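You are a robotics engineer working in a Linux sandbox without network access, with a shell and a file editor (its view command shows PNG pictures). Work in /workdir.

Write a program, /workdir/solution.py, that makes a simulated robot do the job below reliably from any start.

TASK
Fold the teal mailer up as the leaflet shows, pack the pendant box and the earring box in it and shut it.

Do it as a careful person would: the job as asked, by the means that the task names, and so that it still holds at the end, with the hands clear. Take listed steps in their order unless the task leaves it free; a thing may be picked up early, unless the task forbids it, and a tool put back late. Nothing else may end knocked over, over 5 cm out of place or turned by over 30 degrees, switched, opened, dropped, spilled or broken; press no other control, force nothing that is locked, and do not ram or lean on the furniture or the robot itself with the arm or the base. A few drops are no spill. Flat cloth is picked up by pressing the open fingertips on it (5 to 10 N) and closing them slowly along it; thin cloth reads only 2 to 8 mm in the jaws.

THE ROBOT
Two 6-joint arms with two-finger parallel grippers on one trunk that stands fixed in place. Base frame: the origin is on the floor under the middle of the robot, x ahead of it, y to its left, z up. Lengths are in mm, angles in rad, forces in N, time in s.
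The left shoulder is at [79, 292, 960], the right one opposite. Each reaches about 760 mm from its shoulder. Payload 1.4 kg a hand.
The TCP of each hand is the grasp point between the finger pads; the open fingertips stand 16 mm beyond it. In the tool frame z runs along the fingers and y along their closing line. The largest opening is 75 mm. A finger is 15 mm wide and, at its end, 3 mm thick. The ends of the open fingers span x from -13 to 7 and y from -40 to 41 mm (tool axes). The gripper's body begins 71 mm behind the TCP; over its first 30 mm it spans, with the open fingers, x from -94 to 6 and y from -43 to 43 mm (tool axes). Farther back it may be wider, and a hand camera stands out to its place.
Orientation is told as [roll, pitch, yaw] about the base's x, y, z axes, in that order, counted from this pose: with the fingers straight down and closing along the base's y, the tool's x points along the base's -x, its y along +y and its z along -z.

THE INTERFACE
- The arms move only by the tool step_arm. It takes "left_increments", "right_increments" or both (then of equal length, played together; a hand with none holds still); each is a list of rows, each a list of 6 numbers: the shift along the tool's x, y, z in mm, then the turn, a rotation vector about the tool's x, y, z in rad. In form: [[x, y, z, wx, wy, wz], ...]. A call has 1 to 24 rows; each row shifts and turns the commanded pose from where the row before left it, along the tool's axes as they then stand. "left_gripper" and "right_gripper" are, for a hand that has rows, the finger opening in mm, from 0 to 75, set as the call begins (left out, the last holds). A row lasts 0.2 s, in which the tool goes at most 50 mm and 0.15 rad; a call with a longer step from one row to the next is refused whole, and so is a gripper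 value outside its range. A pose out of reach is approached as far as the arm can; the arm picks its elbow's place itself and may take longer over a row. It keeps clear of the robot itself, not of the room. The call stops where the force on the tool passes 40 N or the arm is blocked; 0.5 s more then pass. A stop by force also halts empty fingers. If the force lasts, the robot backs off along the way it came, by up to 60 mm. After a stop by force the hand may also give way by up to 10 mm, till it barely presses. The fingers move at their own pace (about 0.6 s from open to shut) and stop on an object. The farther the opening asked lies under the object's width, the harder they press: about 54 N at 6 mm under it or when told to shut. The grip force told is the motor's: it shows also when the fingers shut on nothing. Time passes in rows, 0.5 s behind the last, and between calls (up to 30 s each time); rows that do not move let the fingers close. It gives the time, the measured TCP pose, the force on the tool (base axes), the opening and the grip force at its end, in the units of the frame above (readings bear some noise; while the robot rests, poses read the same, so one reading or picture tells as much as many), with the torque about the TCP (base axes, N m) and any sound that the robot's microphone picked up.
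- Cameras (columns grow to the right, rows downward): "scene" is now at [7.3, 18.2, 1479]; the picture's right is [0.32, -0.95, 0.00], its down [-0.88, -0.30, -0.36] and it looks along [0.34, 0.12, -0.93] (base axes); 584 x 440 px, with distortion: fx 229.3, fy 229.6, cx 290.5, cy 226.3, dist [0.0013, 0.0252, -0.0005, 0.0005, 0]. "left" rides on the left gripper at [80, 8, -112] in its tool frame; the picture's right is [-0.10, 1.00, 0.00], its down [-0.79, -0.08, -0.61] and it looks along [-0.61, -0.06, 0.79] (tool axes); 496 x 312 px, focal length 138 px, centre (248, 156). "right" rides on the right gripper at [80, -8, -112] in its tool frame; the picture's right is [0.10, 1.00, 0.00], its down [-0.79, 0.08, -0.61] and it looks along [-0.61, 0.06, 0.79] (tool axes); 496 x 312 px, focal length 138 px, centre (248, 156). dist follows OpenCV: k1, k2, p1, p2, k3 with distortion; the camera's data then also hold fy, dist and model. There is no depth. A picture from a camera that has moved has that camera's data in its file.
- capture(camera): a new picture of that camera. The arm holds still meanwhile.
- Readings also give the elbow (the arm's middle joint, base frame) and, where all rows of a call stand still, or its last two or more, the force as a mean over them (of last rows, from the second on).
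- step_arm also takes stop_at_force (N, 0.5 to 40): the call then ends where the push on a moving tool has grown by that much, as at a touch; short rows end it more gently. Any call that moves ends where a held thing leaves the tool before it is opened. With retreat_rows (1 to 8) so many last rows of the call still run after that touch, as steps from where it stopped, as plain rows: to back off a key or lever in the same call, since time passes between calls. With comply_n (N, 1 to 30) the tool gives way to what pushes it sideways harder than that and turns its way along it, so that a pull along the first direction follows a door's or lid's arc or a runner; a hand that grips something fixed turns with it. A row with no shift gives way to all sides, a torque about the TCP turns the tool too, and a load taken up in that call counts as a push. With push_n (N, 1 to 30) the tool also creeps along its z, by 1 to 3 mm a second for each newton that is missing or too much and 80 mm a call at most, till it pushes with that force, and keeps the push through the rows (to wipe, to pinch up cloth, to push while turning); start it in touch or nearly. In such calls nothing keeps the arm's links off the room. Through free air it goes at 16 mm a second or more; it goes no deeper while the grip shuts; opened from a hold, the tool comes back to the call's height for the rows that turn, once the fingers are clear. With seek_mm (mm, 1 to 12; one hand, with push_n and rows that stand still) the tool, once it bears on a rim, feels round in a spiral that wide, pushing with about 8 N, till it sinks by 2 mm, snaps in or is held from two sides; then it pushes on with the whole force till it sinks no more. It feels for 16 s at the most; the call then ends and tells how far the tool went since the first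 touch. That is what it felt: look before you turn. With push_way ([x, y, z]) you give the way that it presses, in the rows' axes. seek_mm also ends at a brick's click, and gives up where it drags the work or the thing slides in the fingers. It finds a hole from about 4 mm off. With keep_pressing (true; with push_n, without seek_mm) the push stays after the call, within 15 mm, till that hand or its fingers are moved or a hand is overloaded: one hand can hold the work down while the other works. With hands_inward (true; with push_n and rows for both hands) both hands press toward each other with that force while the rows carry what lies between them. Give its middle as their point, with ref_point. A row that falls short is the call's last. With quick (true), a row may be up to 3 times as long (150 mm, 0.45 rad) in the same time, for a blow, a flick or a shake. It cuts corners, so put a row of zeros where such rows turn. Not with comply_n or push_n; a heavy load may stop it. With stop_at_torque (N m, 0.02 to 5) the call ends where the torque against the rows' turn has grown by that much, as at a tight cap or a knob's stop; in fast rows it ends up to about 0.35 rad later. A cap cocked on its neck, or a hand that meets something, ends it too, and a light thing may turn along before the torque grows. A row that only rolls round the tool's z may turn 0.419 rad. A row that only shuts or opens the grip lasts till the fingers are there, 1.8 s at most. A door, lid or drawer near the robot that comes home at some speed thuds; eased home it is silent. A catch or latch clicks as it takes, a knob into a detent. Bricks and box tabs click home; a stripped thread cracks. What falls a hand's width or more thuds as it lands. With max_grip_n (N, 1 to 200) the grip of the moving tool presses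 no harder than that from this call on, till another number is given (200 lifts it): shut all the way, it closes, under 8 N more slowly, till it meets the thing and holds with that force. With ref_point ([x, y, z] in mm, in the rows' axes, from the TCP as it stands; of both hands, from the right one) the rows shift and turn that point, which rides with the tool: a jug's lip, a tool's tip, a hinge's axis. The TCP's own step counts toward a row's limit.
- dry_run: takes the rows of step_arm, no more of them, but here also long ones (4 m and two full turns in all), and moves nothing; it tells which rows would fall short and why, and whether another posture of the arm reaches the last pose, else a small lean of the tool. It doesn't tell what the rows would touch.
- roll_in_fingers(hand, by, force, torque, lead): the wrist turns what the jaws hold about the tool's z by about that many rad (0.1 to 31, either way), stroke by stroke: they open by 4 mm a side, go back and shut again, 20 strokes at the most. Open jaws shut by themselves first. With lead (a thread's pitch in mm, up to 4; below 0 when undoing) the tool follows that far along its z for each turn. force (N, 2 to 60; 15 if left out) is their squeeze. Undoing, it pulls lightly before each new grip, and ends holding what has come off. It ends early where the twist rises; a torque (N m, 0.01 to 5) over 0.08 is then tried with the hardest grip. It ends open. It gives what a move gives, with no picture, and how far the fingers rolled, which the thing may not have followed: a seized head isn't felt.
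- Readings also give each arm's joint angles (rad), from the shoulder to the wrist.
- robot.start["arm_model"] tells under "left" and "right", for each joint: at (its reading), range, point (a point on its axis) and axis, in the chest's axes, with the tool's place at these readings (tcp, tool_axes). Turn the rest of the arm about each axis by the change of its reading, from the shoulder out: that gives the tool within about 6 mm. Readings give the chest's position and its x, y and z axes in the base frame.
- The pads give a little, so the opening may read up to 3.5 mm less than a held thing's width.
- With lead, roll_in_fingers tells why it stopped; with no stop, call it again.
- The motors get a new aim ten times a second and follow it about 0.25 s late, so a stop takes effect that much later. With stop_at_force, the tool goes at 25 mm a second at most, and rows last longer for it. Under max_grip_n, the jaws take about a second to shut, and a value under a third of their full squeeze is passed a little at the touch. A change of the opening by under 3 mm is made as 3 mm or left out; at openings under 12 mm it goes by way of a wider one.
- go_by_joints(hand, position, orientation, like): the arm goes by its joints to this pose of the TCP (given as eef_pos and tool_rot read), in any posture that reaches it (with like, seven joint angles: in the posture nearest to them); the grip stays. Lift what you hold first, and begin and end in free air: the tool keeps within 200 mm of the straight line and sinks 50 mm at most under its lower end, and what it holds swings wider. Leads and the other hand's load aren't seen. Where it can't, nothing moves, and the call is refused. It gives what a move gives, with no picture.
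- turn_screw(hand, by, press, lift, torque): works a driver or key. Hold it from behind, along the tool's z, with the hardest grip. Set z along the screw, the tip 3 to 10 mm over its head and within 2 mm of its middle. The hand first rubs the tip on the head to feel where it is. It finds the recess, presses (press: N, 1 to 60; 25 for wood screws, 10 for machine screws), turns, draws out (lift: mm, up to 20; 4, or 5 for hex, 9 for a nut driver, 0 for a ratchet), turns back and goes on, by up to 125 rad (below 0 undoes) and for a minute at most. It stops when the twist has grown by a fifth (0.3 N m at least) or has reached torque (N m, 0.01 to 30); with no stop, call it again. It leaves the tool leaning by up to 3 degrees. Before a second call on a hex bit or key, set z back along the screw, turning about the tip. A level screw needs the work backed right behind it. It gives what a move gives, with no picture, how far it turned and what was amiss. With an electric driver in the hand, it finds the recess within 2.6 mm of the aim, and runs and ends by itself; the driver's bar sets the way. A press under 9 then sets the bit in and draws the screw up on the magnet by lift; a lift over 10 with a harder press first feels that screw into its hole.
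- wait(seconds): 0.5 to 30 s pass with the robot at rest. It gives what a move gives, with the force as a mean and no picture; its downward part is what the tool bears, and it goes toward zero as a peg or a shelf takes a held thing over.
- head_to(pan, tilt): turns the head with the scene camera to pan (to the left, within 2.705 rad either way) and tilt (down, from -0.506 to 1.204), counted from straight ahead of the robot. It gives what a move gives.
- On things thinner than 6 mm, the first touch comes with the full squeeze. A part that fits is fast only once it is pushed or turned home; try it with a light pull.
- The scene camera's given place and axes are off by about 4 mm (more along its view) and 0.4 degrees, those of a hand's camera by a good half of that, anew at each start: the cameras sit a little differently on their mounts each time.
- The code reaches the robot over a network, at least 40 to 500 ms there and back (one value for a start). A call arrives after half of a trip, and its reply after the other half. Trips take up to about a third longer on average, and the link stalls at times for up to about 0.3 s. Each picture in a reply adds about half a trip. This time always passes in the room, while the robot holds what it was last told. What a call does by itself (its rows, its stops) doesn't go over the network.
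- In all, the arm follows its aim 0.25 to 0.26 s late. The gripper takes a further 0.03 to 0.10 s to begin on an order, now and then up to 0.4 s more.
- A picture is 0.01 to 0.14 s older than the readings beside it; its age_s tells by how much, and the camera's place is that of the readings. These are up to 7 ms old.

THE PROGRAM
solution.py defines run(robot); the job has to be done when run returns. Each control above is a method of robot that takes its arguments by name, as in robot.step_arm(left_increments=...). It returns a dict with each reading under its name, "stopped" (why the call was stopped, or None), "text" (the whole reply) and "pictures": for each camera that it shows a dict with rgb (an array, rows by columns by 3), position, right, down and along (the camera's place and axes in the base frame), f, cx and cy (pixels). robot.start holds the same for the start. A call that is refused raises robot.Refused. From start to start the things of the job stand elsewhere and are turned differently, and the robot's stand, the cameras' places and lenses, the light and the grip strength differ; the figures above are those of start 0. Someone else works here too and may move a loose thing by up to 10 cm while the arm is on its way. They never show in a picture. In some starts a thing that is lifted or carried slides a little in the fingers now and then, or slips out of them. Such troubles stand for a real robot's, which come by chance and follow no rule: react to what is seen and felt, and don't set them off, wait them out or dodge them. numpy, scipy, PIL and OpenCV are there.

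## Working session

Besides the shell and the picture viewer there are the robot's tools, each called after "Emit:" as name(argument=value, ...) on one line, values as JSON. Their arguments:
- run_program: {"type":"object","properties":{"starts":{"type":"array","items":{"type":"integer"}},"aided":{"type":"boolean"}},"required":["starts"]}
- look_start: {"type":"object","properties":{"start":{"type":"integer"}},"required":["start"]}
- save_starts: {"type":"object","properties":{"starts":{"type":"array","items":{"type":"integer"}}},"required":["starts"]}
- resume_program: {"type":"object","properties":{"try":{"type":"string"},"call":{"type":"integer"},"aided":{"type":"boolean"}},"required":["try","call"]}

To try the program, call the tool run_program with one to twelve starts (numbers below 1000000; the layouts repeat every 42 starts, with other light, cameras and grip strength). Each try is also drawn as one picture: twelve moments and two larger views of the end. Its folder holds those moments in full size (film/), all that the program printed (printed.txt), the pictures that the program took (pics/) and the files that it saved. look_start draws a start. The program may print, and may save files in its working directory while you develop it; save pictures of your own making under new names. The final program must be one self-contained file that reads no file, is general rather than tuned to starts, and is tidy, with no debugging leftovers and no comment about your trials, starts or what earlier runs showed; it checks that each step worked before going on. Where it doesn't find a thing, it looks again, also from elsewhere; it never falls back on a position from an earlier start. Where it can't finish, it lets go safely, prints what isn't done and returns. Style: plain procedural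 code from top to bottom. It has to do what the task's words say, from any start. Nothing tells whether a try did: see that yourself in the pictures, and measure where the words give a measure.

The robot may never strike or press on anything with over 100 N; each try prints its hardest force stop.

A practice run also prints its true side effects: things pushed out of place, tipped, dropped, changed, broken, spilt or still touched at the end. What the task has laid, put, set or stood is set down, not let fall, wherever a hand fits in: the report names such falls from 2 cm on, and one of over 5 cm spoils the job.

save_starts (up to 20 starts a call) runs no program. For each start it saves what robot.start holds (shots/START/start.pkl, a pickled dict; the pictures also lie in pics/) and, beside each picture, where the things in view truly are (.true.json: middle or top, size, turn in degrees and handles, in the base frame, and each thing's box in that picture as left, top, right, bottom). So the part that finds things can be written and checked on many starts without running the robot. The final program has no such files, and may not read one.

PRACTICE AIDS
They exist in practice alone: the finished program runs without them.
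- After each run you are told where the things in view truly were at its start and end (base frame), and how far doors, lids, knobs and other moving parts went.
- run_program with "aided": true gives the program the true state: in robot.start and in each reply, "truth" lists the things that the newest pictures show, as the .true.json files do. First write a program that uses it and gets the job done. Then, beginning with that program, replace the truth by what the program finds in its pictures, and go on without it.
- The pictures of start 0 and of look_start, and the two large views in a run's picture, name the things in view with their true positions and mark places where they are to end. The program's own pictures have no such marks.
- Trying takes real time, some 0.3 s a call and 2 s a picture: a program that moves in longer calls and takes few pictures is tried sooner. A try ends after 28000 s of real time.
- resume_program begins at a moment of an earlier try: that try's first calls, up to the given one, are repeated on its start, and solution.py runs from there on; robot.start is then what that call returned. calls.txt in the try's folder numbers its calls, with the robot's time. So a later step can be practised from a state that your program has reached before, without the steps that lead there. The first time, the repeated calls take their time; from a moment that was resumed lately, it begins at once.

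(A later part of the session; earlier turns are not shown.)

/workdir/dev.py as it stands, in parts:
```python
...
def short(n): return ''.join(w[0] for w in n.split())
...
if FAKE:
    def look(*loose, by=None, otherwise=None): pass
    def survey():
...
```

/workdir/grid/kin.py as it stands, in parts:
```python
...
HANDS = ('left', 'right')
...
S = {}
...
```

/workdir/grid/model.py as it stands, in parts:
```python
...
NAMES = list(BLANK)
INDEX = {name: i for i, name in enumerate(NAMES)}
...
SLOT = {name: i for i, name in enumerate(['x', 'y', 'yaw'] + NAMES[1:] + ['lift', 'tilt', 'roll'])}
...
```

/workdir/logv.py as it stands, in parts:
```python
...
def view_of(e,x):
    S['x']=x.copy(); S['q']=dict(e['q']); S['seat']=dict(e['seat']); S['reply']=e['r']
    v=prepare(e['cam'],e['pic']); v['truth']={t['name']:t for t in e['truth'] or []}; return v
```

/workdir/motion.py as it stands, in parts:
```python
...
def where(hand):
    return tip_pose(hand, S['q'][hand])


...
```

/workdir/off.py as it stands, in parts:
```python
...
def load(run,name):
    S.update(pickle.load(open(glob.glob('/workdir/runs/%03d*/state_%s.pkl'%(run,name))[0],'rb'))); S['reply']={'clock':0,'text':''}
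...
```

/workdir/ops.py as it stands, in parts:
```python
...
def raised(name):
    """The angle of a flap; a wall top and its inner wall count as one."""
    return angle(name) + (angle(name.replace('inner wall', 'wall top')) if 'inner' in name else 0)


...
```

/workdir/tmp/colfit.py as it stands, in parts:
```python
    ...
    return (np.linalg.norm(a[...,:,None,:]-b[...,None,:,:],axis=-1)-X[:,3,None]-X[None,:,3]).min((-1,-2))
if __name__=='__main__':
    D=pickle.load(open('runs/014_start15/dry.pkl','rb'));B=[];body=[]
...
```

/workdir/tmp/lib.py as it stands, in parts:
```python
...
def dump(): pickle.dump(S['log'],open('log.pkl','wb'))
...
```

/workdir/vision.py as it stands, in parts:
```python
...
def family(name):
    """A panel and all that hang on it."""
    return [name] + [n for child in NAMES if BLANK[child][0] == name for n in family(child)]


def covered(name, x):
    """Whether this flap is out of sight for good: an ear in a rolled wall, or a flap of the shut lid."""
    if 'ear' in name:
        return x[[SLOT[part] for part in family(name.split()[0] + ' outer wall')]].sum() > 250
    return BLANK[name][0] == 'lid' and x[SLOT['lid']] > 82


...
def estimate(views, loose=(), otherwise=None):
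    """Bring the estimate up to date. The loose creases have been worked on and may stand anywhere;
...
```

```bash
cd /workdir && ls runs/079_start0 runs/079_start0/film | head -50; grep -n -A14 '^## \(4[6-9]\|5[0-2]\) step' runs/079_start0/texts.txt | grep -v 'right_\|chest\|head pan\|^--' | cut -c1-200 | tail -60
```

```text
runs/079_start0:
calls.txt
film
film.png
log.pkl
out.txt
pics
printed.txt
solution.py
state_0.pkl
state_28.pkl
texts.txt

runs/079_start0/film:
00_0s.png
01_8s.png
02_17s.png
03_36s.png
04_43s.png
05_59s.png
06_75s.png
07_87s.png
08_95s.png
09_105s.png
10_117s.png
11_120s.png
553-clock: 100.7
554-left_eef_pos: [508.7, 101.7, 757.8]
555-left_tool_rot: [0.016, 0.0, -0.855]
556-left_force: [-1.4, 0.2, 2.1]
557-left_ft_torque: [-0.07, 0.04, -0.01]
558-left_width: 44.1
559-left_grasp_force: 0.1
560-left_joint angles: [0.456, 1.354, 0.0, 0.529, 1.251, 1.585, -0.4]
561-left_elbow: [309.1, 178.1, 1017.0]
577:## 47 step_arm {'left_increments': 7} 
578-clock: 102.7
579-left_eef_pos: [482.6, 111.3, 756.4]
580-left_tool_rot: [-0.03, 0.117, -0.829]
581-left_force: [-11.3, 5.6, 16.0]
582-left_ft_torque: [-0.33, -1.38, 0.08]
583-left_width: 43.5
584-left_grasp_force: 0.2
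585-left_joint angles: [0.459, 1.396, 0.0, 0.476, 1.388, 1.585, -0.368]
586-left_elbow: [311.1, 176.0, 1006.1]
601-clock: 104.3
602-left_eef_pos: [482.6, 111.4, 756.4]
603-left_tool_rot: [-0.028, 0.117, -0.829]
604-left_force: [-11.7, 4.6, 17.4]
605-left_ft_torque: [-0.3, -1.34, 0.07]
606-left_width: 43.5
607-left_grasp_force: 0.1
608-left_joint angles: [0.459, 1.396, 0.0, 0.476, 1.388, 1.587, -0.367]
609-left_elbow: [311.1, 176.0, 1006.1]
```

View /workdir/runs/079_start0/film.png

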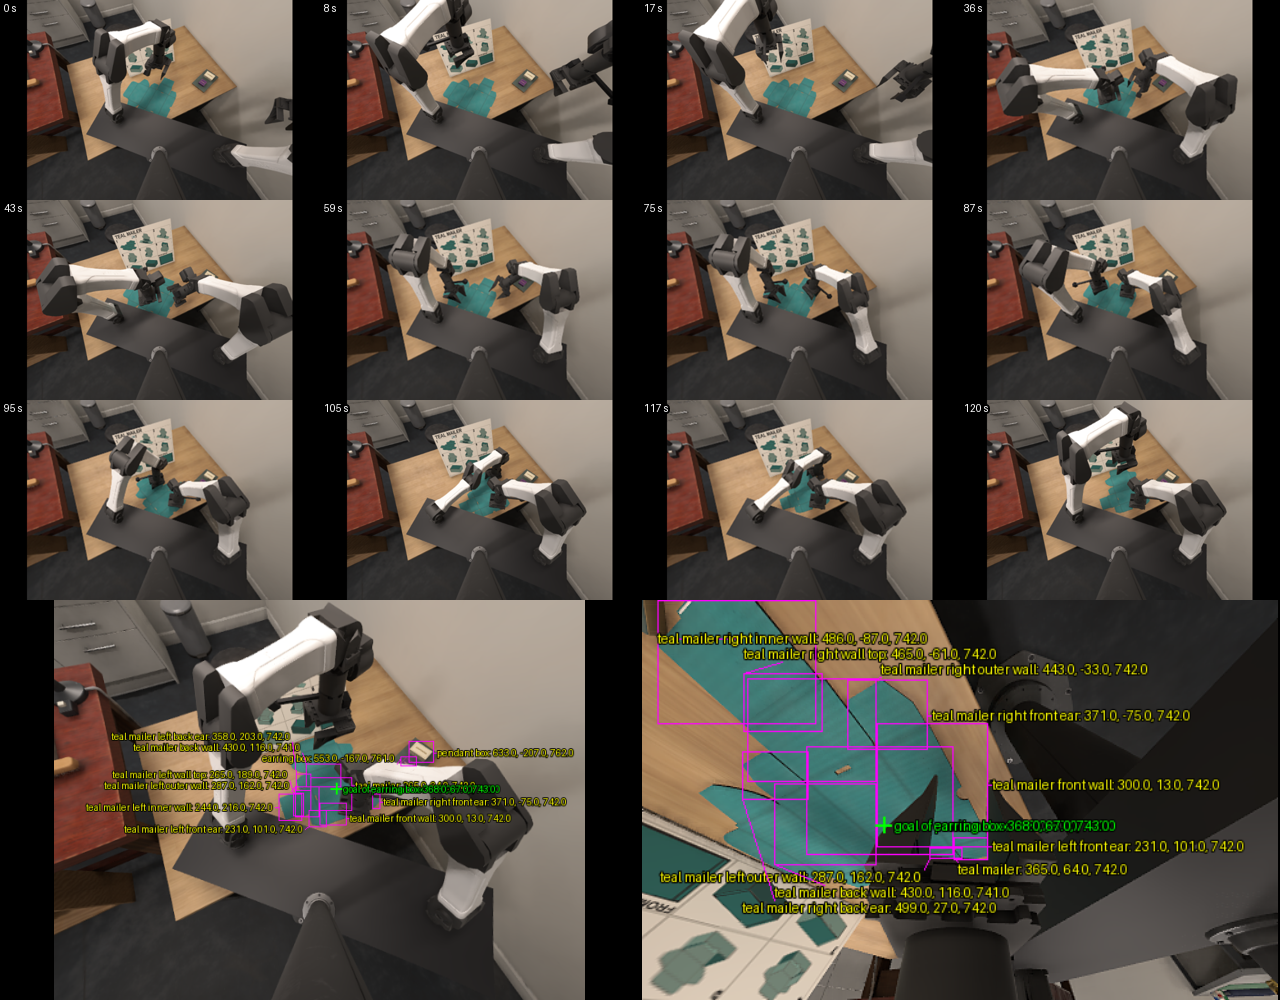

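```bash
cd /workdir && cat > v.sh <<'E'
#!/bin/bash
# v.sh run from to [width]: log between two clock times, without the chatter
awk -v a=$2 -v b=$3 '{t=($1+0>0)?$1+0:t} t>=a && t<=b' runs/$1/out.txt | grep -v -E "${X:-SOUND|squeezed|seating|shutting|room}" | sed -E 's/ +/ /g; s/^ ([0-9]+)\.[0-9]/\1/' | cut -c1-${4:-170}
E
chmod +x v.sh; ./v.sh 079_start2 55 620
```

```text
58 == 27 slide the blank within reach
58 slide [350.8 63.3 -65.8] [352. 105.6 -69.5] -6.8 14.6 14.7
76 pin right (127 -17 4|y-170 l3>-172) [0.4, 0.0, 14.4]
83 pin left (-89 87 4|y99 l0>-13) [0.3, 1.6, 16.5]
85 look 266/287 at 350,118,741,-72 t0 
87 look 261/289 at 350,77,741,-68 t0 
92 == 50 slide the blank within reach
92 == 50 fold the right inner wall
92 plan lever right inner wall 13.0
113 lever right riw 49 [ 3.3 0.1 -0.1] [69. 15.3 66.3 10.6 64.2 0. ] [-1.9 0.9 -0.5]
116 look 155/161 riw 14 WRONG riw 18(14)
116 == 65 fold the left inner wall
116 plan lever left inner wall 12.3
138 lever left liw 48 [-4.7 0.1 -0.3] [69.3 15.1 66. 10.9 64.2 0. ] [ 1.2 2. -0.3]
141 look 122/133 liw 14 at 349,75,742,-69 t0 
141 == 80 fold the left lid wing
141 plan lever left lid wing 11.6
159 lever left llw 50 [ 4. 1.7 -0.6] [67.2 17. 60.9 7.2 57.3 0. ] [ 0.2 0.4 -3.2]
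162 look 124/146 llw 18 at 349,71,742,-70 t0 
162 == 93 fold the front wall
162 plan lever front wall 12.2
169 look 162/174 WRONG riw 4(14)
182 lever left fw 48 [ 1.7 2.4 -0.5] [74.4 16.8 69. 10.2 64.8 0.1] [ 2.7 1. -1.9]
185 look 140/150 fw 16 at 351,72,742,-69 t0 WRONG riw 4(14)
185 == 108 fold the front wall
185 plan right front wall work -2 pin 10
185 plan right front wall work -3 pin 9
209 pin left (-54 22 4|y99 l34>98) [2.7, 0.4, 20.7]
218 look 67/96 llw 14 WRONG llw 18(14)
218 push right (53 -114 8|y165 l46>-22) (53 -69 50|y155 l43>-13) (53 -6 24|y121 l39>-35)
231 got (51 -113 9|y165 l46>-22)(51 -81 51|y154 l44>-9)(47 -13 30|y121 l41>-30) [-7.3, 2.8, 9.4]
 peek fw 158 lfe -68 rfe -68
237 look 238/320 fw 91 lfe -36 rfe -36 WRONG lfe -0(-36) rfe -0(-36)
237 == 132 fold the back wall
237 plan left lid work 12 pin 5
262 look 90/158 WRONG lfe -1(-36) rfe -1(-36)
267 pin right (27 13 5|y91 l40>-89) [-1.8, -0.8, 17.4]
274 look 57/60 off [ 4. -1.7 0.7] WRONG lfe -1(-36) rfe -1(-36)
274 push left (-98 168 6|y93 l61>-176) (-78 141 77|y110 l81>-172) (-78 46 118|y117 l78>-176)
285 got (-99 164 3|y93 l61>-176)(-79 137 70|y110 l80>-172)(-78 53 117|y118 l77>-174) [5.8, 4.6, -1.1]
 peek bw 91 l 6 llw 20 at 354,71,741,-71 t0
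291 look 113/192 bw 44 l 1 off [1.3 0.3 0.5] WRONG lfe -3(-36) rfe -1(-36)
291 == 157 fold the back wall
291 plan left lid work 6 pin 4
312 look 94/113 off [ 1.9 -2.8 -0.5] WRONG tf 34(0) rfe 7(-36)
318 pin right (145 -15 2|y-2 l26>-2) [-1.2, -3.9, 21.0]
326 look 87/130 WRONG l -5(1) tf 14(0) rfe 7(-36)
326 push left (-66 111 49|y84 l73>157) (-66 56 78|y49 l75>160) (-66 -15 39|y12 l46>179)
342 got (-66 110 48|y84 l73>157)(-68 52 77|y50 l75>160)(-57 -9 47|y10 l49>180) [7.3, -1.5, 13.7]
 peek fw 84 bw 149 l -2 lbe -28 llw 16 rbe -28 at 339,70,741,-65 t0
350 look 132/189 fw 81 bw 87 l -1 lbe -15 rbe -15 at 334,69,742,-63 t0 WRONG fw 91(81) l -6(-1) tf 7(0) lbe -0(-15) rfe 10(-36) riw -8(14)
350 == 183 flatten the lid wing
350 plan left left lid wing work 14, same pin
358 look 58/86 off [-1.2 -5.2 -2.2] WRONG fw 89(81) l -6(-1) tf 5(0) lbe -0(-15) rfe 11(-36) riw -8(14)
358 fork left [ 0.3 -51. -51. 20. -2. ] (-100 52 118|y20 l37>-170) (-101 60 117|y-4 l40>166)
370 got (-99 71 116|y-32 l42>140) (-98 69 116|y-32 l43>140) [-1.3, 0.1, 0.1] 5.1 1.8
 peek bw 83 llw -29
375 look 144/206 bw 86 llw -8 off [ 2.6 -2.1 -0.3] WRONG l -6(0) lbe 0(-15) rfe 41(-36) riw -7(14)
375 == 199 slide the tray within reach
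375 slide [422. 54.7 -78.2] [379.3 60.8 -70.7] -11.4 14.7 14.0
384 look 91/130 WRONG l -4(0) lbe 1(-15) rfe 37(-36) riw -8(14)
388 pin right (137 -17 1|y13 l1>-159) [0.9, 0.0, 11.5]
396 look 76/103 WRONG lfe 22(-35) lbe 0(-15) rfe 37(-36) riw -8(14)
401 pin left (-135 -17 1|y152 l9>156) [-0.3, -1.1, 7.1]
403 look 138/203 bw 81 at 376,61,742,-68 t0 WRONG lfe 25(-35) liw 19(14) rfe 27(-35) riw 7(14)
407 look 144/194 lbe -22 at 421,54,741,-75 t0 WRONG lfe 89(-35) lbe -15(-22) liw 19(14) rfe 14(-35) riw 7(14)
413 == 227 slide the tray within reach
413 == 227 fold the left back ear
413 plan left left back ear work 10 pin 14
433 look 115/150 bw 76 lbe -15 at 431,54,741,-76 t0 WRONG l -7(-0) tf 12(0) lfe 89(-35) rfe 36(-35) riw 7(14)
438 pin right (35 -3 2|y169 l17>-10) [2.5, 2.2, 17.3]
447 look 97/125 WRONG l -5(-0) liw 19(14) rfe 36(-35)
447 push left (-121 73 17|y98 l54>165) (-107 25 27|y117 l54>-173) (-60 38 24|y120 l69>-143)
455 got (-120 75 18|y98 l54>166)(-105 22 27|y117 l54>-174)(-60 36 23|y120 l68>-143) [-0.3, 0.2, 2.2]
 peek bw 70 lbe 153
461 look 195/255 lbe 85 WRONG bw 74(68) l -8(-0) lfe 4(-35) liw 18(14) rfe 40(-35)
461 == 250 fold the left front ear
461 plan left left front ear work 9, same pin
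471 look 103/141 lfe -44 WRONG bw 72(68) l -7(-0) lfe -5(-44) rfe 40(-35)
471 push left (-123 -66 17|y151 l31>-104) (-102 -23 24|y117 l43>-144) (-62 -34 22|y76 l59>-173)
482 got (-122 -67 15|y151 l30>-105)(-100 -21 28|y117 l45>-145)(-60 -39 24|y75 l59>-175) [0.7, 0.7, 0.9]
 peek lfe -36
488 look 188/250 WRONG l -6(-0) lfe 123(-36) rfe -18(-35)
488 == 266 fold the right back ear
488 plan right right back ear work -2 pin 10
488 plan right right back ear work -5 pin 14
513 look 142/176 WRONG l -5(-0) lfe 42(-36) rfe -20(-35)
518 pin left (-37 -3 2|y15 l15>-164) [-3.2, 0.8, 17.3]
527 look 172/197 rbe -12 WRONG lfe 43(-36) rbe -17(-12)
527 push right (119 86 9|y62 l59>-21) (109 28 30|y56 l63>-29) (58 40 26|y48 l60>-31)
535 got (120 85 6|y62 l59>-20)(108 24 27|y56 l63>-29)(57 42 28|y49 l61>-31) [-3.1, -1.2, 1.9]
 peek bw 65 rbe 158
540 look 237/293 rbe 88 WRONG lfe 44(-36) rfe -17(-35)
540 == 291 fold the right front ear
540 plan right right front ear work 12, same pin
551 look 110/146 rfe -33 WRONG lfe 44(-36) rfe -17(-33)
551 push right (118 -67 19|y-1 l43>-106) (105 -28 25|y55 l58>-69) (65 -36 24|y108 l63>0)
563 got (119 -71 17|y-1 l43>-106)(109 -28 24|y54 l58>-70)(67 -33 22|y107 l63>-1) [-1.7, -1.6, 1.9]
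 peek fw 79 rfe 155
570 look 180/245 rfe 90 WRONG lfe 43(-36)
570 == 306 roll the left wall
570 plan left left outer wall work 12 pin 14
588 look 179/268 WRONG lfe 43(-36)
593 pin right (34 -4 2|y107 l14>-73) [0.1, -1.8, 19.9]
600 push left (-177 -1 5|y93 l61>-175) (-148 -1 45|y84 l61>175) (-96 -1 53|y77 l41>-168)
611 got (-176 -4 3|y93 l61>-175)(-146 -1 47|y83 l62>175)(-95 -6 59|y78 l42>-171) [-4.6, 13.0, 14.8]
 peek fw 77 lfe -40 lbe 91 low 91 liw 16
616 look 165/263 fw 80 lfe -36 lbe 85 low 46 WRONG lfe 3(-36)
616 == 332 roll the left wall
616 plan left back wall work -9 pin 14
616 plan left back wall work -8 pin 14
```

```bash
cd /workdir && cat > w.sh <<'E'
#!/bin/bash
# like v.sh, without plain looks
./v.sh $1 $2 $3 400 | sed -E 's/ WRONG.*//; s/ off \[[^]]*\]//; s/ look [0-9]+\/[0-9]+/ L/' | grep -v -E '^[0-9]+ L *$' | grep -v -E "${Y:- got | push | pin (left|right) }" | sed -E 's/^[0-9]+ (plan|L) /\1 /; s/ work//' | cut -c1-${4:-150} | awk '/==/{printf "\n"} {printf "%s | ", $0} END {print ""}'
E
chmod +x w.sh; X='squeezed|seating|room' ./w.sh 079_start2 616 1400
```

```text
L fw 80 lfe -36 lbe 85 low 46 | 
616 == 332 roll the left wall | plan left back wall -9 pin 14 | plan left back wall -8 pin 14 |  peek bw 93 lbe 88 low 45 | L bw 88 lbe 85 at 429,54,742,-76 t0  | plan left left inner wall -6, same pin | 665 bite left [ 0.6 21.7 -1.6 -0.5 38.7] |  peek lfe -44 low 90 lwt 18 liw 37 |  peek fw 77 bw 84 lfe -43 lbe 89 lwt 93 liw 69 |  peek lwt 70 liw 104 |  peek lwt 68 liw 113 |  peek lwt 76 liw 105 |  peek lwt 77 liw 103 | 692 SOUND heard: click |  peek lwt 81 liw 100 | 
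700 == 388 roll the right wall | plan right right outer wall -3 pin 14 | plan right right outer wall -1 pin 14 | L bw 88 | L lwt 86 liw 94 |  peek fw 82 lfe -54 row 86 rwt 3 riw 18 at 431,62,742,-76 t0 | L row 44 | 
746 == 413 roll the right wall | plan right right inner wall -29, same pin | plan right right inner wall -5 pin 14 | 765 bite right [ 0.3 21.6 -0. 0.1 38.4] |  peek rbe 90 row 90 rwt 17 riw 39 |  peek lfe -57 rwt 85 riw 78 at 434,65,741,-75 t0 |  peek rwt 70 riw 110 |  peek rwt 77 riw 104 | 790 SOUND heard: click |  peek rwt 80 riw 101 | L fw 86 lfe -63 | 
798 == 449 find the boxes | 802 spot pendant box 0.7 [ 372.6 -235.3 764. ] ([373.0, -235.0, 762.0], -94.0, 0) | 809 spot earring box 0.5 [ 464.4 -247.6 760.9] ([462.0, -246.0, 761.0], -94.0, 0) | 
809 == 455 pack the boxes | 809 grip pendant box 11.7 right [ 2.7 -1.6 -30. 0. 0. ] | 813 spot pendant box 0.7 [ 377.5 -237.3 763.7] ([373.0, -235.0, 762.0], -94.0, 0) | 820 pick pendant box [ 2.7 -1.6 -30. 0. 0. ] [-0.4 1.4 -1. ] [0.2, -1.6, 1.8] 50.7 27.2 | 822 put pendant box 10.9 (-30 3 12|y91 l31>-82) | L at 435,66,741,-77 t0 | 
829 == 472 pack the boxes | 829 put pendant box 11.8 (37 3 15|y93 l31>-108) | 846 down [-1. -1.8 0.4] [-0.7, -1.5, 6.1] 50.7 | 849 spot pendant box 0.1 [448.3 27.1 753. ] ([447.0, 29.0, 753.0], -166.0, 0) | 854 spot pendant box 0.6 [451. 27.5 753.4] ([447.0, 29.0, 753.0], -166.0, 0) | 
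854 == 488 pack the boxes | 854 grip earring box 9.5 right [ 2.1 0. -30.4 -0.2 0.1] | 861 spot earring box 0.5 [ 464.4 -248.5 759.3] ([462.0, -246.0, 761.0], -94.0, 0) | 869 pick earring box [ 2.1 0. -30.4 -0.2 0.1] [0.9 1.4 0.3] [-2.5, 0.0, 0.7] 46.5 28.2 | 871 put earring box 12.1 (-36 6 14|y88 l32>-75) | 883 down [-2.7 -2. -2.3] [-0.3, 0.8, 4.4] 46.5 | 887 spot earring box 0.3 [434.4 100.5 749.1] ([430.0, 102.0, 752.0], -166.0, 0) | 
887 == 509 fold the right lid wing | plan right right lid wing 8 pin 14 | 906 clamp left (-38 -51 41|y-1 l32>-171) [-2.3, 1.1, 3.2] 2.7 35.8 | L at 440,67,742,-76 t1 |  peek l -5 rlw 141 at 445,73,743,-72 t1 | L l -0 rlw 78 at 444,71,742,-74 t0 | 
927 == 532 fold the right lid wing | plan right right lid wing 15, same pin |  peek l -6 rlw 171 at 443,68,741,-75 t0 | L l -2 rlw 95 | 
951 == 548 fold the left lid wing | plan left left lid wing 10 pin 15 | 976 clamp right (61 -54 34|y180 l9>-37) [-2.2, -2.3, 1.3] 2.4 36.1 | L at 445,68,743,-76 t2 |  peek l -6 llw 155 at 445,63,742,-78 t0 | 1000.4 L l -2 llw 87 at 447,65,742,-76 t0 | 
1000.4 == 575 shut the lid | 1000.4 plan left tuck flap 10, same pin | 1007.2 L | 1007.2 fork left [ 0.9 61.4 63.6 32. 50.6] (-50 61 196|y1 l61>179) (-50 42 191|y-21 l68>-165) |  peek fw 84 l 5 tf 65 at 450,65,742,-76 t0 | 1021.5 stopped: stopped in row 8 (left hand): the held thing left the tool; the commanded pose is now the measured one [] [-1.1, -1.5, 0.2] [-0.2, -0. | 1025.7 L bw 90 l -0 tf 32 at 441,71,743,-75 t1 | 
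1025.7 == 592 shut the lid | 1025.7 plan left tuck flap 8, same pin | 1032.7 L | 1032.7 fork left [ 1. 60.6 69.3 30.9 49.7] (-48 39 193|y-14 l63>-167) (-48 33 189|y-26 l73>-167) |  peek l 8 tf 67 at 439,69,741,-74 t0 | 1050.5 L l 4 tf 42 at 442,75,743,-75 t1 | 
1050.5 == 609 shut the lid | 1050.5 plan right tuck flap 7 pin 9 | 1065.8 L fw 86 l 2 at 443,75,741,-75 t0 | 1069.6 prop left (-2 57 33|y72 l54>164) | 1077.6 L tf 36 at 441,74,741,-75 t0 | 1077.6 shut right [ 0.9 50. 10.9 19.8 12.3] | 1081.1 shutting [0 0] 55.5 (22 52 205|y-172 l52>-14) (22 52 206|y-172 l52>-14) [4.9, 1.0, 1.5] (-1 57 32|y72 l54>164) | 1083.4 shutting [13 63] 61.2 (22 24 188|y-170 l53>-17) (21 21 186|y-170 l53>-17) [3.4, -0.3, 4.3] (-1 56 33|y73 l54>163) |  peek l 12 tf 57 at 439,74,741,-74 t0 | 1085.1 shutting [17 85] 58.2 (22 17 170|y-172 l53>-16) (21 13 167|y-171 l52>-15) [-2.0, -0.5, 5.8] (-1 55 33|y72 l54>163) |  peek l 18 tf 75 | 1088.1 shutting [ 24 101] 43.2 (21 12 141|y178 l51>2) (21 1 139|y178 l50>4) [-3.0, -1.0, 1.2] (-2 53 33|y73 l54>163) |  peek l 36 tf 39 at 431,71,741,-74 t0 | 1091.1 shutting [ 36 115] 37.2 (22 -1 123|y-175 l39>-20) (21 -9 122|y-175 l39>-18) [2.5, 3.0, 2.5] (-1 53 35|y73 l54>163) |  peek l 47 at 429,70,741,-74 t0 | 1094.0 shutting [ 50 121] 33.0 (22 -12 108|y-173 l39>-50) (21 -18 105|y-173 l38>-49) [2.6, 2.2, 2.3] (-1 50 35|y73 l55>162) |  peek l 62 | 1096.5 shutting [ 65 116] 35.7 (21 -21 91|y-176 l44>-74) (20 -27 85|y-176 l42>-74) [0.2, -1.0, 3.3] (-1 52 37|y73 l55>162) |  peek l 79 llw 89 | 1099.7 shutting [ 74 106] 41.7 (20 -35 78|y-178 l22>-59) (20 -36 79|y-178 l22>-60) [-2.2, -1.3, 4.3] (0 58 35|y72 l55>164) |  peek l 85 at 409,65,741,-76 t0 | 1101.7 shutting [82 98] 46.5 (20 -34 74|y-179 l15>-38) (20 -39 73|y-179 l14>-37) [-0.4, -1.9, 3.5] (0 59 35|y72 l55>164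) |  peek tf 35 at 407,64,741,-77 t0 | 1103.5 shutting [91 90] 49.2 (20 -34 69|y180 l12>1) (20 -40 66|y180 l11>6) [-1.6, -0.9, 8.9] (0 59 35|y72 l55>164) |  peek tf 28 | 1105.6 L l 68 tf 30 at 403,62,741,-77 t0 | 
1105.6 == 647 shut the lid | 1105.6 plan right tuck flap -25, same pin | 1105.6 plan right tuck flap -24 pin 14 | 1105.6 plan right tuck flap -25, same pin | 1105.6 plan right tuck flap -40 pin 14 | While trying to shut the lid: the hands cannot get at the tuck flap. | 1127.9 L l 52 | 1136.5 L tf 34 at 397,51,741,-79 t0 | 
1136.5 == 657 shut the lid | 1136.5 plan right tuck flap 14 pin 10 | 1148.3 L | 1152.3 prop left (8 56 39|y63 l64>159) | 1157.4 L | 1157.4 shut right [0.6 1.3 5.3 4.3 4. ] | 1161.1 shutting [0 0] 54.0 (4 -53 151|y-179 l59>-88) (5 -54 150|y-179 l59>-88) [-0.7, -2.4, 0.4] (9 57 41|y62 l64>159) | 1163.0 shutting [13 63] 60.9 (3 -43 134|y-180 l53>-88) (5 -46 132|y-179 l53>-88) [-0.8, -2.7, 0.8] (9 55 41|y63 l64>159) |  peek l 60 tf 41 | 1164.5 shutting [17 85] 60.9 (2 -33 122|y180 l47>-88) (5 -36 118|y-179 l46>-88) [-1.2, -3.1, 1.1] (8 54 41|y63 l64>159) |  peek l 67 tf 43 at 395,51,741,-79 t0 | 1167.5 shutting [ 24 101] 42.9 (1 -24 104|y180 l25>-85) (5 -29 101|y-180 l24>-87) [-3.8, -3.0, 1.3] (8 54 41|y63 l64>159) |  peek l 72 tf 39 | 1169.0 shutting [ 36 115] 36.9 (3 -24 97|y-179 l31>-85) (5 -25 99|y-179 l31>-85) [1.3, 3.0, -0.4] (8 54 41|y63 l64>159) |  peek l 76 at 395,49,741,-79 t0 | 1170.4 shutting [ 50 121] 33.0 (3 -21 98|y-179 l35>-82) (5 -23 99|y-179 l34>-83) [1.4, 2.0, 0.3] (8 53 41|y64 l64>158) |  peek l 74 | 1172.3 shutting [ 65 116] 36.0 (4 -28 84|y-178 l44>-83) (5 -30 81|y-178 l44>-82) [-0.8, -0.5, 2.8] (8 52 41|y64 l64>158) |  peek l 85 tf 38 at 393,48,741,-78 t0 | 1175.7 shutting [ 74 106] 41.7 (1 -32 79|y-179 l24>-74) (5 -39 75|y-179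 l22>-76) [0.0, -1.5, 4.3] (8 57 40|y63 l64>159) |  peek fw 88 tf 34 at 390,48,746,-78 t5 | 1177.7 shutting [82 98] 46.2 (1 -31 74|y-179 l14>-63) (5 -42 68|y-180 l12>-63) [0.4, -1.3, 7.8] (8 58 40|y63 l64>159) |  peek tf 28 lfe -65 at 388,47,746,-79 t5 | 1179.5 shutting [91 90] 48.9 (1 -26 69|y-180 l8>-34) (5 -42 62|y-180 l5>-9) [1.3, -1.3, 12.9] (8 58 40|y63 l64>159) |  peek l 87 tf 21 at 387,47,742,-79 t0 | 1181.5 L l 74 tf 30 at 377,41,741,-79 t0 | 
1181.5 == 692 shut the lid | 1181.5 plan right tuck flap -166, same pin | 1181.5 plan right tuck flap -125 pin 14 | 1181.5 slide [420. 45. -78.] [399.7 42.7 -78.1] 77.2 2.5 4.1 | 1207.6 L l 66 at 363,26,741,-82 t0 | 1217.5 L l 82 at 356,20,741,-86 t0 | 1224.2 L l 53 at 392,46,741,-78 t0 | 1228.8 L at 440,52,741,-81 t0 | 
1235.4 == 719 shut the lid | 1235.4 plan left tuck flap -20 pin -27 | 1235.4 plan left tuck flap -20 pin -27 | While trying to shut the lid: the hands cannot get at the tuck flap. | 1254.3 L | 1263.1 L | 
1263.1 == 729 shut the lid | 1263.1 plan right tuck flap 13 pin 7 | 1281.2 L | 1286.5 prop left (4 55 26|y82 l72>168) | 1294.2 L at 435,52,741,-80 t0 | 1294.2 shut right [ 0.2 -0.2 18.5 -0.2 3.8] | 1297.7 shutting [0 0] 50.1 (1 -49 152|y179 l58>-91) (0 -51 150|y180 l58>-90) [-1.4, -2.1, 2.2] (2 57 27|y83 l72>169) |  peek tf 32 | 1299.5 shutting [13 63] 60.9 (-1 -42 132|y179 l54>-90) (0 -43 131|y180 l53>-90) [-2.5, -3.2, 1.2] (2 55 27|y84 l72>169) |  peek l 63 tf 42 at 433,52,741,-81 t0 | 1301.0 shutting [17 85] 60.9 (-1 -29 118|y179 l47>-90) (0 -33 117|y180 l46>-90) [-2.1, -3.0, 1.9] (2 55 27|y84 l72>169) |  peek l 72 | 1303.9 shutting [ 24 101] 43.2 (-2 -22 100|y179 l25>-89) (0 -25 100|y180 l25>-90) [-5.3, -3.6, 1.6] (1 56 27|y84 l72>169) |  peek l 76 tf 39 | 1305.7 shutting [ 36 115] 37.2 (1 -21 96|y-179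 l32>-79) (0 -21 98|y-178 l32>-79) [1.9, 3.1, 0.2] (1 55 27|y84 l72>169) |  peek l 78 at 433,49,741,-79 t0 | 1307.2 shutting [ 50 121] 33.0 (2 -17 98|y-177 l37>-71) (0 -19 99|y-176 l37>-69) [1.0, 1.2, 0.6] (1 55 27|y85 l72>169) |  peek l 76 | 1309.0 shutting [ 65 116] 36.0 (3 -23 88|y-174 l43>-64) (0 -25 87|y-173 l43>-62) [1.8, 1.7, -0.6] (2 54 27|y85 l72>168) |  peek l 84 | 1312.1 shutting [ 74 106] 42.0 (1 -33 80|y-178 l25>-43) (0 -34 81|y-177 l25>-42) [-0.1, -1.8, 1.4] (1 59 26|y84 l71>169) |  peek l 86 at 425,49,742,-77 t1 | 1314.1 shutting [82 98] 46.8 (1 -33 76|y-180 l20>-22) (0 -38 75|y-179 l20>-19) [-1.3, -1.0, 3.0] (1 59 26|y84 l71>169) |  peek tf 33 at 422,49,742,-75 t1 | 1315.8 shutting [91 90] 49.5 (0 -31 71|y179 l19>4) (0 -38 69|y180 l19>8) [-1.1, -1.3, 8.4] (1 59 26|y84 l71>169) |  peek tf 27 | 1317.8 L l 72 tf 30 | The mailer is folded, packed and shut. | 1333.7 L fw 88 bw 91 l 55 tf 32 lfe -66 lbe 89 low 90 lwt 86 liw 93 llw 88 rfe 90 rbe 90 row 90 rwt 78 riw 101 rlw 95 at 423,44,741,-73 t0 | 1333.7 END real 2097 cpu 315 | 
```

```bash
cd /workdir
export Y=' got | push | pin (left|right) |spot|peek|fork|bite|clamp'; X='squeezed|seating|room|shutting|SOUND' ./w.sh 079_start29 55 900 110 | cut -c1-420
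```

```text
L at 430,65,741,-57 t0  | L at 408,64,741,-64 t0  | L at 400,64,742,-68 t0  | 
80 == 56 slide the blank within reach | 
80 == 56 fold the right inner wall | plan lever right inner wall 9.8 | 98 lever right riw 49 [ 0.1 -0.3 -2.7] [70.4 15.9 65.5 8.9 63.7 0.2] [-2.2 -1.4 -4.6] | L riw 13 at 399,66,742,-68 t0  | 
100 == 70 fold the left inner wall | plan lever left inner wall 12.6 | 120 lever left liw 50 [-4.4 -1.8 0.2] [69.9 14.6 66.5 10.7 63.5 0.1] [ 0.6 0.4 -0.1] | L liw 15 at 401,64,742,-68 t0 | 
123 == 85 fold the left lid wing | plan lever left lid wing 7.6 | 139 lever left llw 47 [ 2.8 1.8 -0.5] [67.2 14.6 58.7 6.4 56.8 0.1] [ 1.3 -2.5 -3.4] | L llw 17 at 401,61,742,-69 t0  | 
141 == 98 fold the front wall | plan lever front wall 12.6 | 157 lever left fw 50 [ 0.1 -5.7 -0.6] [67.6 8.2 66.7 2.6 65.1 0.1] [ 0.8 2.1 -0.3] | L fw 10 | 
160 == 111 fold the front wall | plan right front wall 9 pin 7 | 
206 == 135 fold the front wall | plan right front wall 11, same pin | L fw 80 lfe -1 rfe -1 | 
231 == 152 fold the front wall | plan right front wall 15, same pin | L fw 87 lfe -13 rfe -13 | 
257 == 169 fold the back wall | plan left lid 12 pin 3 | L at 433,65,741,-48 t0  | L bw 44 l 1 at 432,63,741,-48 t0  | 
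312 == 195 fold the back wall | plan left lid 10 pin -0 | 312 slide [399. 60. -67.5] [417. 62.9 -57.8] -11.0 13.2 14.7 | L at 434,65,741,-48 t0  | L bw 40 at 417,64,741,-56 t0 | L fw 71 at 401,61,741,-64 t0 | 
353 == 221 fold the back wall | plan left lid 4 pin 4 | L bw 94 l 11 lbe -32 llw 16 rfe -7 rbe -32 | 
402 == 249 flatten the lid wing | plan left left lid wing 14, same pin | L fw 48 bw 94 llw -5 | 
423 == 263 slide the tray within reach | 423 slide [419.9 55.7 -78.2] [411.4 59.2 -70.7] -10.1 10.0 11.3 | L lfe -6 | L rfe -8 at 404,57,741,-70 t0 | L at 412,52,741,-76 t0 | 
460 == 290 slide the tray within reach | 
460 == 290 fold the left back ear | plan left left back ear 14 pin 10 | L bw 89 | L fw 44 lfe -5 | 
502 == 314 fold the left front ear | plan left left front ear -7, same pin | plan left left front ear -7 pin 10 | plan left left front ear -7, same pin | plan left left front ear -14 pin 13 | L liw 14 | L lfe 85 liw 12 | 
563 == 341 fold the right back ear | plan right right back ear 14 pin 5 | L bw 87 | L bw 85 | 
616 == 369 fold the right back ear | plan right right back ear 12, same pin | 
639 == 385 fold the right back ear | plan right right back ear 14, same pin | 
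661 == 401 fold the right front ear | plan right right front ear 8, same pin | L fw 48 | L fw 44 rfe 85 | 
679 == 415 roll the left wall | plan left left outer wall 13 pin 13 | L at 410,51,741,-77 t0 | L bw 80 lfe 85 lbe -32 low 45 | 
723 == 442 roll the left wall | plan left front wall 7 pin 1 | plan left front wall 6 pin 14 | L fw 61 lfe 85 | plan left left inner wall -6, same pin | L lfe 84 lbe -32 low 52 lwt 38 liw 72 | 
821 == 501 roll the left wall | plan left front wall 10, same pin | L l 7 | L fw 61 | plan left left inner wall -2, same pin | 860 stopped: stopped in row 5 (left hand): the held thing left the tool; the commanded pose is now the measure | 866 stopped: stopped in row 1 (left hand): the force on the tool passed its limit at 44 N (the readings are fr | While trying to roll the left wall: a hand met something. | L fw 61
881 == 544 roll the left wall | plan left back wall 9 pin 5 | L bw 81 | 
```

```bash
cd /workdir && ./v.sh 079_start29 160 505 190 | grep -v '== \|plan\|slide'
```

```text
160 look 118/137 fw 10 WRONG fw 17(10)
173 look 209/223 off [ 3.2 2.1 -0.1] 
176 pin left (-58 23 5|y101 l29>102) [4.6, 0.5, 17.6]
185 push right (40 -112 7|y177 l41>-38) (40 -69 49|y160 l45>-38) (40 -6 24|y115 l59>-14)
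199 got (41 -113 8|y177 l41>-37)(41 -59 58|y160 l47>-40)(45 -3 21|y115 l58>-16) [-2.0, -0.6, 12.6]
 peek at 409,61,741,-64 t0
206 look 233/248 WRONG lfe -4(0) lbe -4(0)
214 look 129/131 WRONG lbe -4(0)
214 push right (53 -112 7|y174 l32>-60) (53 -67 50|y163 l55>-41) (53 -6 25|y147 l45>-35)
225 got (52 -114 6|y174 l32>-59)(63 -70 43|y161 l53>-43)(48 -2 31|y148 l47>-35) [-3.2, 3.0, 11.4]
 peek fw 139 lfe -9 rfe -9 at 426,63,741,-54 t0
231 look 244/295 fw 80 lfe -1 rfe -1 WRONG lbe -4(0) liw 19(15)
242 look 96/108 WRONG lbe -4(0) liw 19(15)
242 push right (47 -63 44|y31 l59>-76) (47 -35 43|y22 l55>-76) (47 -11 20|y27 l40>-73)
252 got (46 -64 46|y31 l60>-76)(49 -33 47|y23 l56>-77)(48 -4 29|y27 l42>-73) [-0.8, -0.3, 15.4]
 peek fw 147 lfe -28 rfe -28 at 435,66,741,-48 t0
257 look 288/326 fw 87 lfe -13 rfe -13 WRONG lbe -4(0) liw 20(15)
281 look 150/165 WRONG lbe -4(0)
289 pin right (53 0 -4|y88 l39>-92) [5.7, 4.7, 19.1]
297 look 98/103 at 433,65,741,-48 t0 
297 push left (-97 176 7|y88 l62>-179) (-77 145 84|y67 l80>174) (-77 44 126|y74 l69>-172)
306 got (-98 177 6|y87 l62>-179)(-79 142 80|y67 l80>173)(-80 48 123|y74 l69>-171) [-0.3, 7.4, -0.2]
 peek bw 91 l 7 llw 19
312 look 141/176 bw 44 l 1 at 432,63,741,-48 t0 
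332 look 183/207 at 434,65,741,-48 t0 
334 pin right (125 -4 3|y113 l17>-65) [-1.0, -0.5, 10.9]
342 look 181/211 WRONG liw 20(15)
345 pin left (-87 -30 2|y98 l0>129) [2.0, -1.3, 13.9]
346 look 278/312 bw 40 at 417,64,741,-56 t0 WRONG lbe 12(0) liw 20(15)
348 look 200/243 fw 71 at 401,61,741,-64 t0 WRONG lfe 2(-13) lbe 13(0) liw 20(15)
366 look 166/184 WRONG lfe 2(-13) lbe 13(0) liw 20(15)
371 pin right (145 -9 1|y-4 l29>-2) [-4.1, -1.4, 21.6]
379 look 111/137 WRONG tf -5(0)
379 push left (-66 117 47|y62 l84>161) (-66 58 81|y25 l54>149) (-66 -19 39|y18 l42>180)
394 got (-65 117 47|y62 l84>161)(-65 56 82|y24 l55>149)(-70 -19 43|y18 l41>179) [8.6, -0.6, 10.0]
 peek l 21 lfe -3 lbe -52 llw 11 rfe -3 rbe -52 at 399,60,742,-63 t0
402 look 149/222 bw 94 l 11 lbe -32 llw 16 rfe -7 rbe -32 WRONG bw 99(94) l 3(11) lbe -2(-32) rfe -12(-7) rbe 31(-32)
410 look 82/112 WRONG l 3(11) lbe 4(-32) liw 20(15) rfe -11(-7) rbe 31(-32)
410 fork left [ 0.3 -45.5 -45.3 21.1 -6. ] (-102 26 119|y8 l48>-156) (-102 33 120|y-11 l44>-174)
418 got (-98 44 124|y-38 l39>158) (-99 42 122|y-38 l39>157) [-1.3, 0.5, 0.8] 5.3 2.8
 peek bw 91 llw -27
423 look 135/192 fw 48 bw 94 llw -5 WRONG bw 98(94) l 3(10) lbe 4(-32) rbe 31(-32)
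435 look 156/225 WRONG l 4(10) lbe 124(-32) rbe 27(-32)
439 pin right (104 -14 3|y89 l37>-91) [1.3, 2.1, 10.0]
447 look 87/133 lfe -6 WRONG lbe 124(-31) liw 20(15) rbe 27(-32)
451 pin left (-135 -18 2|y157 l21>155) [-0.3, 1.2, 12.7]
453 look 157/265 rfe -8 at 404,57,741,-70 t0 WRONG lbe 124(-31) liw 20(15) rbe 28(-32)
455 look 172/267 at 412,52,741,-76 t0 WRONG lbe 75(-31) liw 19(15) rbe 29(-31)
472 look 99/136 WRONG lbe 74(-31) liw 19(15) rbe 29(-31)
477 pin right (67 -20 1|y-11 l23>-8) [0.2, 0.6, 19.8]
486 look 139/162 bw 89 WRONG bw 93(89) lbe 17(-31) rbe 24(-31)
486 push left (-125 52 19|y107 l54>-145) (-100 18 17|y168 l45>-94) (-62 32 18|y-165 l50>-69)
496 got (-125 52 17|y107 l53>-145)(-91 19 22|y167 l46>-96)(-57 12 6|y157 l50>-72) [-13.9, 7.0, 26.5]
 peek fw 36 l 10 lfe -4
502 look 151/219 fw 44 lfe -5 WRONG lbe 92(-32) rbe 33(-31)
```

```bash
cd /workdir && cat logv.py off.py; ls -la runs/079*/log.pkl | awk '{print $5/1e6, $9}' | tr '\n' ' '; free -g | head -2; nproc
```

```text
"views from a run's log"
from off import *
def load_views(run):
    L=pickle.load(open('/workdir/runs/%s/log.pkl'%run,'rb'))
    out=[]; est=[e for e in L if e['tag']=='estimate']
    S.update(load={},seat={},things={},hold={})
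    true={}
    for e in L:
        if e['tag']=='pic': true.update({t['name']:t for t in e['truth'] or [] if t['name'] not in true})
    return L,est,true
def view_of(e,x):
    S['x']=x.copy(); S['q']=dict(e['q']); S['seat']=dict(e['seat']); S['reply']=e['r']
    v=prepare(e['cam'],e['pic']); v['truth']={t['name']:t for t in e['truth'] or []}; return v
"offline planning: from off import *; load(run, name) or fresh(start)"
import os; os.environ['FAKE']='1'
import ops, dev, pickle, glob, builtins, util
from dev import *
import motion, model, vision, pack, things, main
def load(run,name):
    S.update(pickle.load(open(glob.glob('/workdir/runs/%03d*/state_%s.pkl'%(run,name))[0],'rb'))); S['reply']={'clock':0,'text':''}
def fresh(n=15,things=True):
    class R: start=util.start(n)
    R.start['truth']=list(util.truth(n).values()); begin(R); m=S['true']['teal mailer']; S['x'][:3]=*m['centre'][:2],m['yaw']; true_things()
    if not things: S['things']={}; S['edge']=np.array([1,0,0.])
for m in (ops,motion,vision,pack,things,main): m.debug=lambda *a: None; m.described=described
def seta(**k):
    for n,v in k.items():
        n={short(m):m for m in NAMES[1:]}.get(n,n); S['x'][SLOT[n]]=v
def why(hand,path,shapes,opening=0,touching=.3):
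    q=joints_for(hand,path); c,r,b=body(hand,q,opening); slack=np.maximum(0,16-.3*b)*touching-r
    d=card_distance(panels(np.atleast_2d(shapes)),c)+slack
    k=np.unravel_index(d.argmin(),d.shape)
    lim=np.minimum(q-LOW,HIGH-q); j=np.unravel_index(lim.argmin(),lim.shape)
    return 'table %.0f card %.0f(%s step %d ball %d h%.0f) plate %.0f joint%d %.0f(step %d) '%((c[...,2]-TABLE+slack).min(),d.min(),short(NAMES[k[1]]),k[0],k[2],b[k[2]],(plate_distance(c)-r-12)[...,4:].min(),j[1],lim.min(),j[0])+' '.join('%s %.0f'%(n,(box_distance(c,*t)+slack).min()) for n,t in S['things'].items() if n in('board','leaflet'))
16.5621 runs/079_start0/log.pkl 44.0969 runs/079_start1/log.pkl 50.1929 runs/079_start11/log.pkl 170.901 runs/079_start2/log.pkl 210.27 runs/079_start20/log.pkl 171.55 runs/079_start27/log.pkl 160.772 runs/079_start29/log.pkl 223.228 runs/079_start3/log.pkl 203.848 runs/079_start34/log.pkl 89.8521 runs/079_start39/log.pkl 227.267 runs/079_start41/log.pkl 171.811 runs/079_start5/log.pkl                total        used        free      shared  buff/cache   available
Mem:               3           0           3           0           0           3
2
```

```bash
cd /workdir && cat > rp.py <<'E'
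"replay the estimates of logged runs with the present estimator: rp.py run... (env A,B: clock range)"
import sys, time
from logv import *
def groups(run):
    L=pickle.load(open('/workdir/runs/%s/log.pkl'%run,'rb')); out=[]; true={}
    for k,e in enumerate(L):
        if e['tag']=='pic': true.update({t['name'][12:]:t for t in e['truth'] or [] if t['name'].startswith('teal')})
        if e['tag']=='estimate':
            g=[L[k-1]]; j=k-2
            while j>=0 and L[j]['tag']=='pic' and L[j]['r']['clock']==g[0]['r']['clock'] and L[j]['cam'] not in [p['cam'] for p in g] and (g[0]['cam']!='left'): g.insert(0,L[j]); j-=1
            out.append((g,e,dict(true),{t['name'][12:] for p in g for t in p['truth'] or []}))
    return out
def setup(run):
    f=sorted(glob.glob('/workdir/runs/%s/state_*.pkl'%run),key=lambda s:int(s.split('_')[-1][:-4]))[1]
    st=pickle.load(open(f,'rb')); S.update(load={},seat={},hold={},things=st['things'],edge=st['edge'],opening=st['opening'])
def true_x(true,x):
    x=x.copy()
    for n in NAMES[1:]:
        if n in true: x[SLOT[n]]=true[n]['now']
    return x
if __name__=='__main__':
  A,B=float(os.environ.get('A',0)),float(os.environ.get('B',1e9)); OLD=os.environ.get('OLD')
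  for run in sys.argv[1:]:
    G=groups(run); setup(run); t0=time.time(); errs=[]; told={}; text=[]; x=None; last=None; saved=[]
    for k,(g,e,true,fresh_) in enumerate(G):
        clock=g[0]['r']['clock']
        if k<3 or clock<A:
            x,P,last=e['x'].copy(),e['P'],e['x']; x=true_x(true,x) if k>=2 else x
            if k<3: x[3:22]=0
            continue
        if clock>B: break
        prior=g[0]['x']; changed=np.abs(prior-last)>1e-6; x=np.where(changed,prior,x); last=e['x']
        other_=e.get('otherwise')
        if changed[SLOT['lid']] and changed[SLOT['tuck flap']]: other_={'lid':50,'tuck flap':50}
        for s in HANDS:
            if changed[SLOT[s+' outer wall']] and changed[SLOT[s+' inner wall']] and true[s+' wall top']['now']<70: other_=dict(zip(family(s+' outer wall'),(51,53,55)))
        if OLD: x=e['x']
        else:
            views=[view_of(p,x) for p in g]; S['P']=P; saved.append((clock,x.copy(),P.copy()))
            estimate(views,e['loose'],other_); x,P=S['x'].copy(),S['P']
        for n in NAMES[1:]:
            if n in fresh_ and 'top' not in n and not covered(n,true_x(true,x)):
                d=x[SLOT[n]]-true[n]['now']
                if 'inner' in n: m=n.replace('inner wall','wall top'); d+=x[SLOT[m]]-true.get(m,{'now':0})['now']
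                errs.append((INDEX[n],d))
                if abs(d)>11 and abs(d-told.get(n,0))>11: text.append('%d %s %.0f(%.0f)'%(clock,short(n),x[SLOT[n]],true[n]['now'])); told[n]=d
                elif abs(d)<6 and told.pop(n,None): text.append('%d %s ok'%(clock,short(n)))
    d=np.abs(np.array(errs)[:,1])
    if saved: pickle.dump(saved,open('/workdir/tmp/rp_%s.pkl'%run,'wb'))
    print(run,'n%d >5:%.1f%% >11:%.1f%% >25:%.1f%% %ds:'%(len(d),*[100*(d>t).mean() for t in (5,11,25)],time.time()-t0),', '.join(text)[:int(os.environ.get('W',600))],flush=True)
E
export OMP_NUM_THREADS=1 OPENBLAS_NUM_THREADS=1; OLD=1 W=0 python3 rp.py $(ls runs | grep 079)
```

```text
079_start0 n56 >5:8.9% >11:8.9% >25:8.9% 0s: 
079_start1 n273 >5:5.5% >11:5.5% >25:5.5% 0s: 
079_start11 n309 >5:1.0% >11:0.0% >25:0.0% 0s: 
079_start2 n835 >5:12.2% >11:8.3% >25:5.0% 0s: 
079_start20 n1129 >5:8.1% >11:7.1% >25:5.0% 0s: 
079_start27 n992 >5:9.1% >11:6.8% >25:3.0% 0s: 
079_start29 n911 >5:17.0% >11:13.1% >25:10.6% 0s: 
079_start3 n1109 >5:9.0% >11:5.2% >25:2.7% 0s: 
079_start34 n950 >5:12.7% >11:7.7% >25:5.4% 0s: 
079_start39 n545 >5:12.7% >11:8.1% >25:4.6% 0s: 
079_start41 n1185 >5:8.9% >11:4.3% >25:2.7% 0s: 
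079_start5 n981 >5:26.7% >11:21.0% >25:10.0% 0s: 
```

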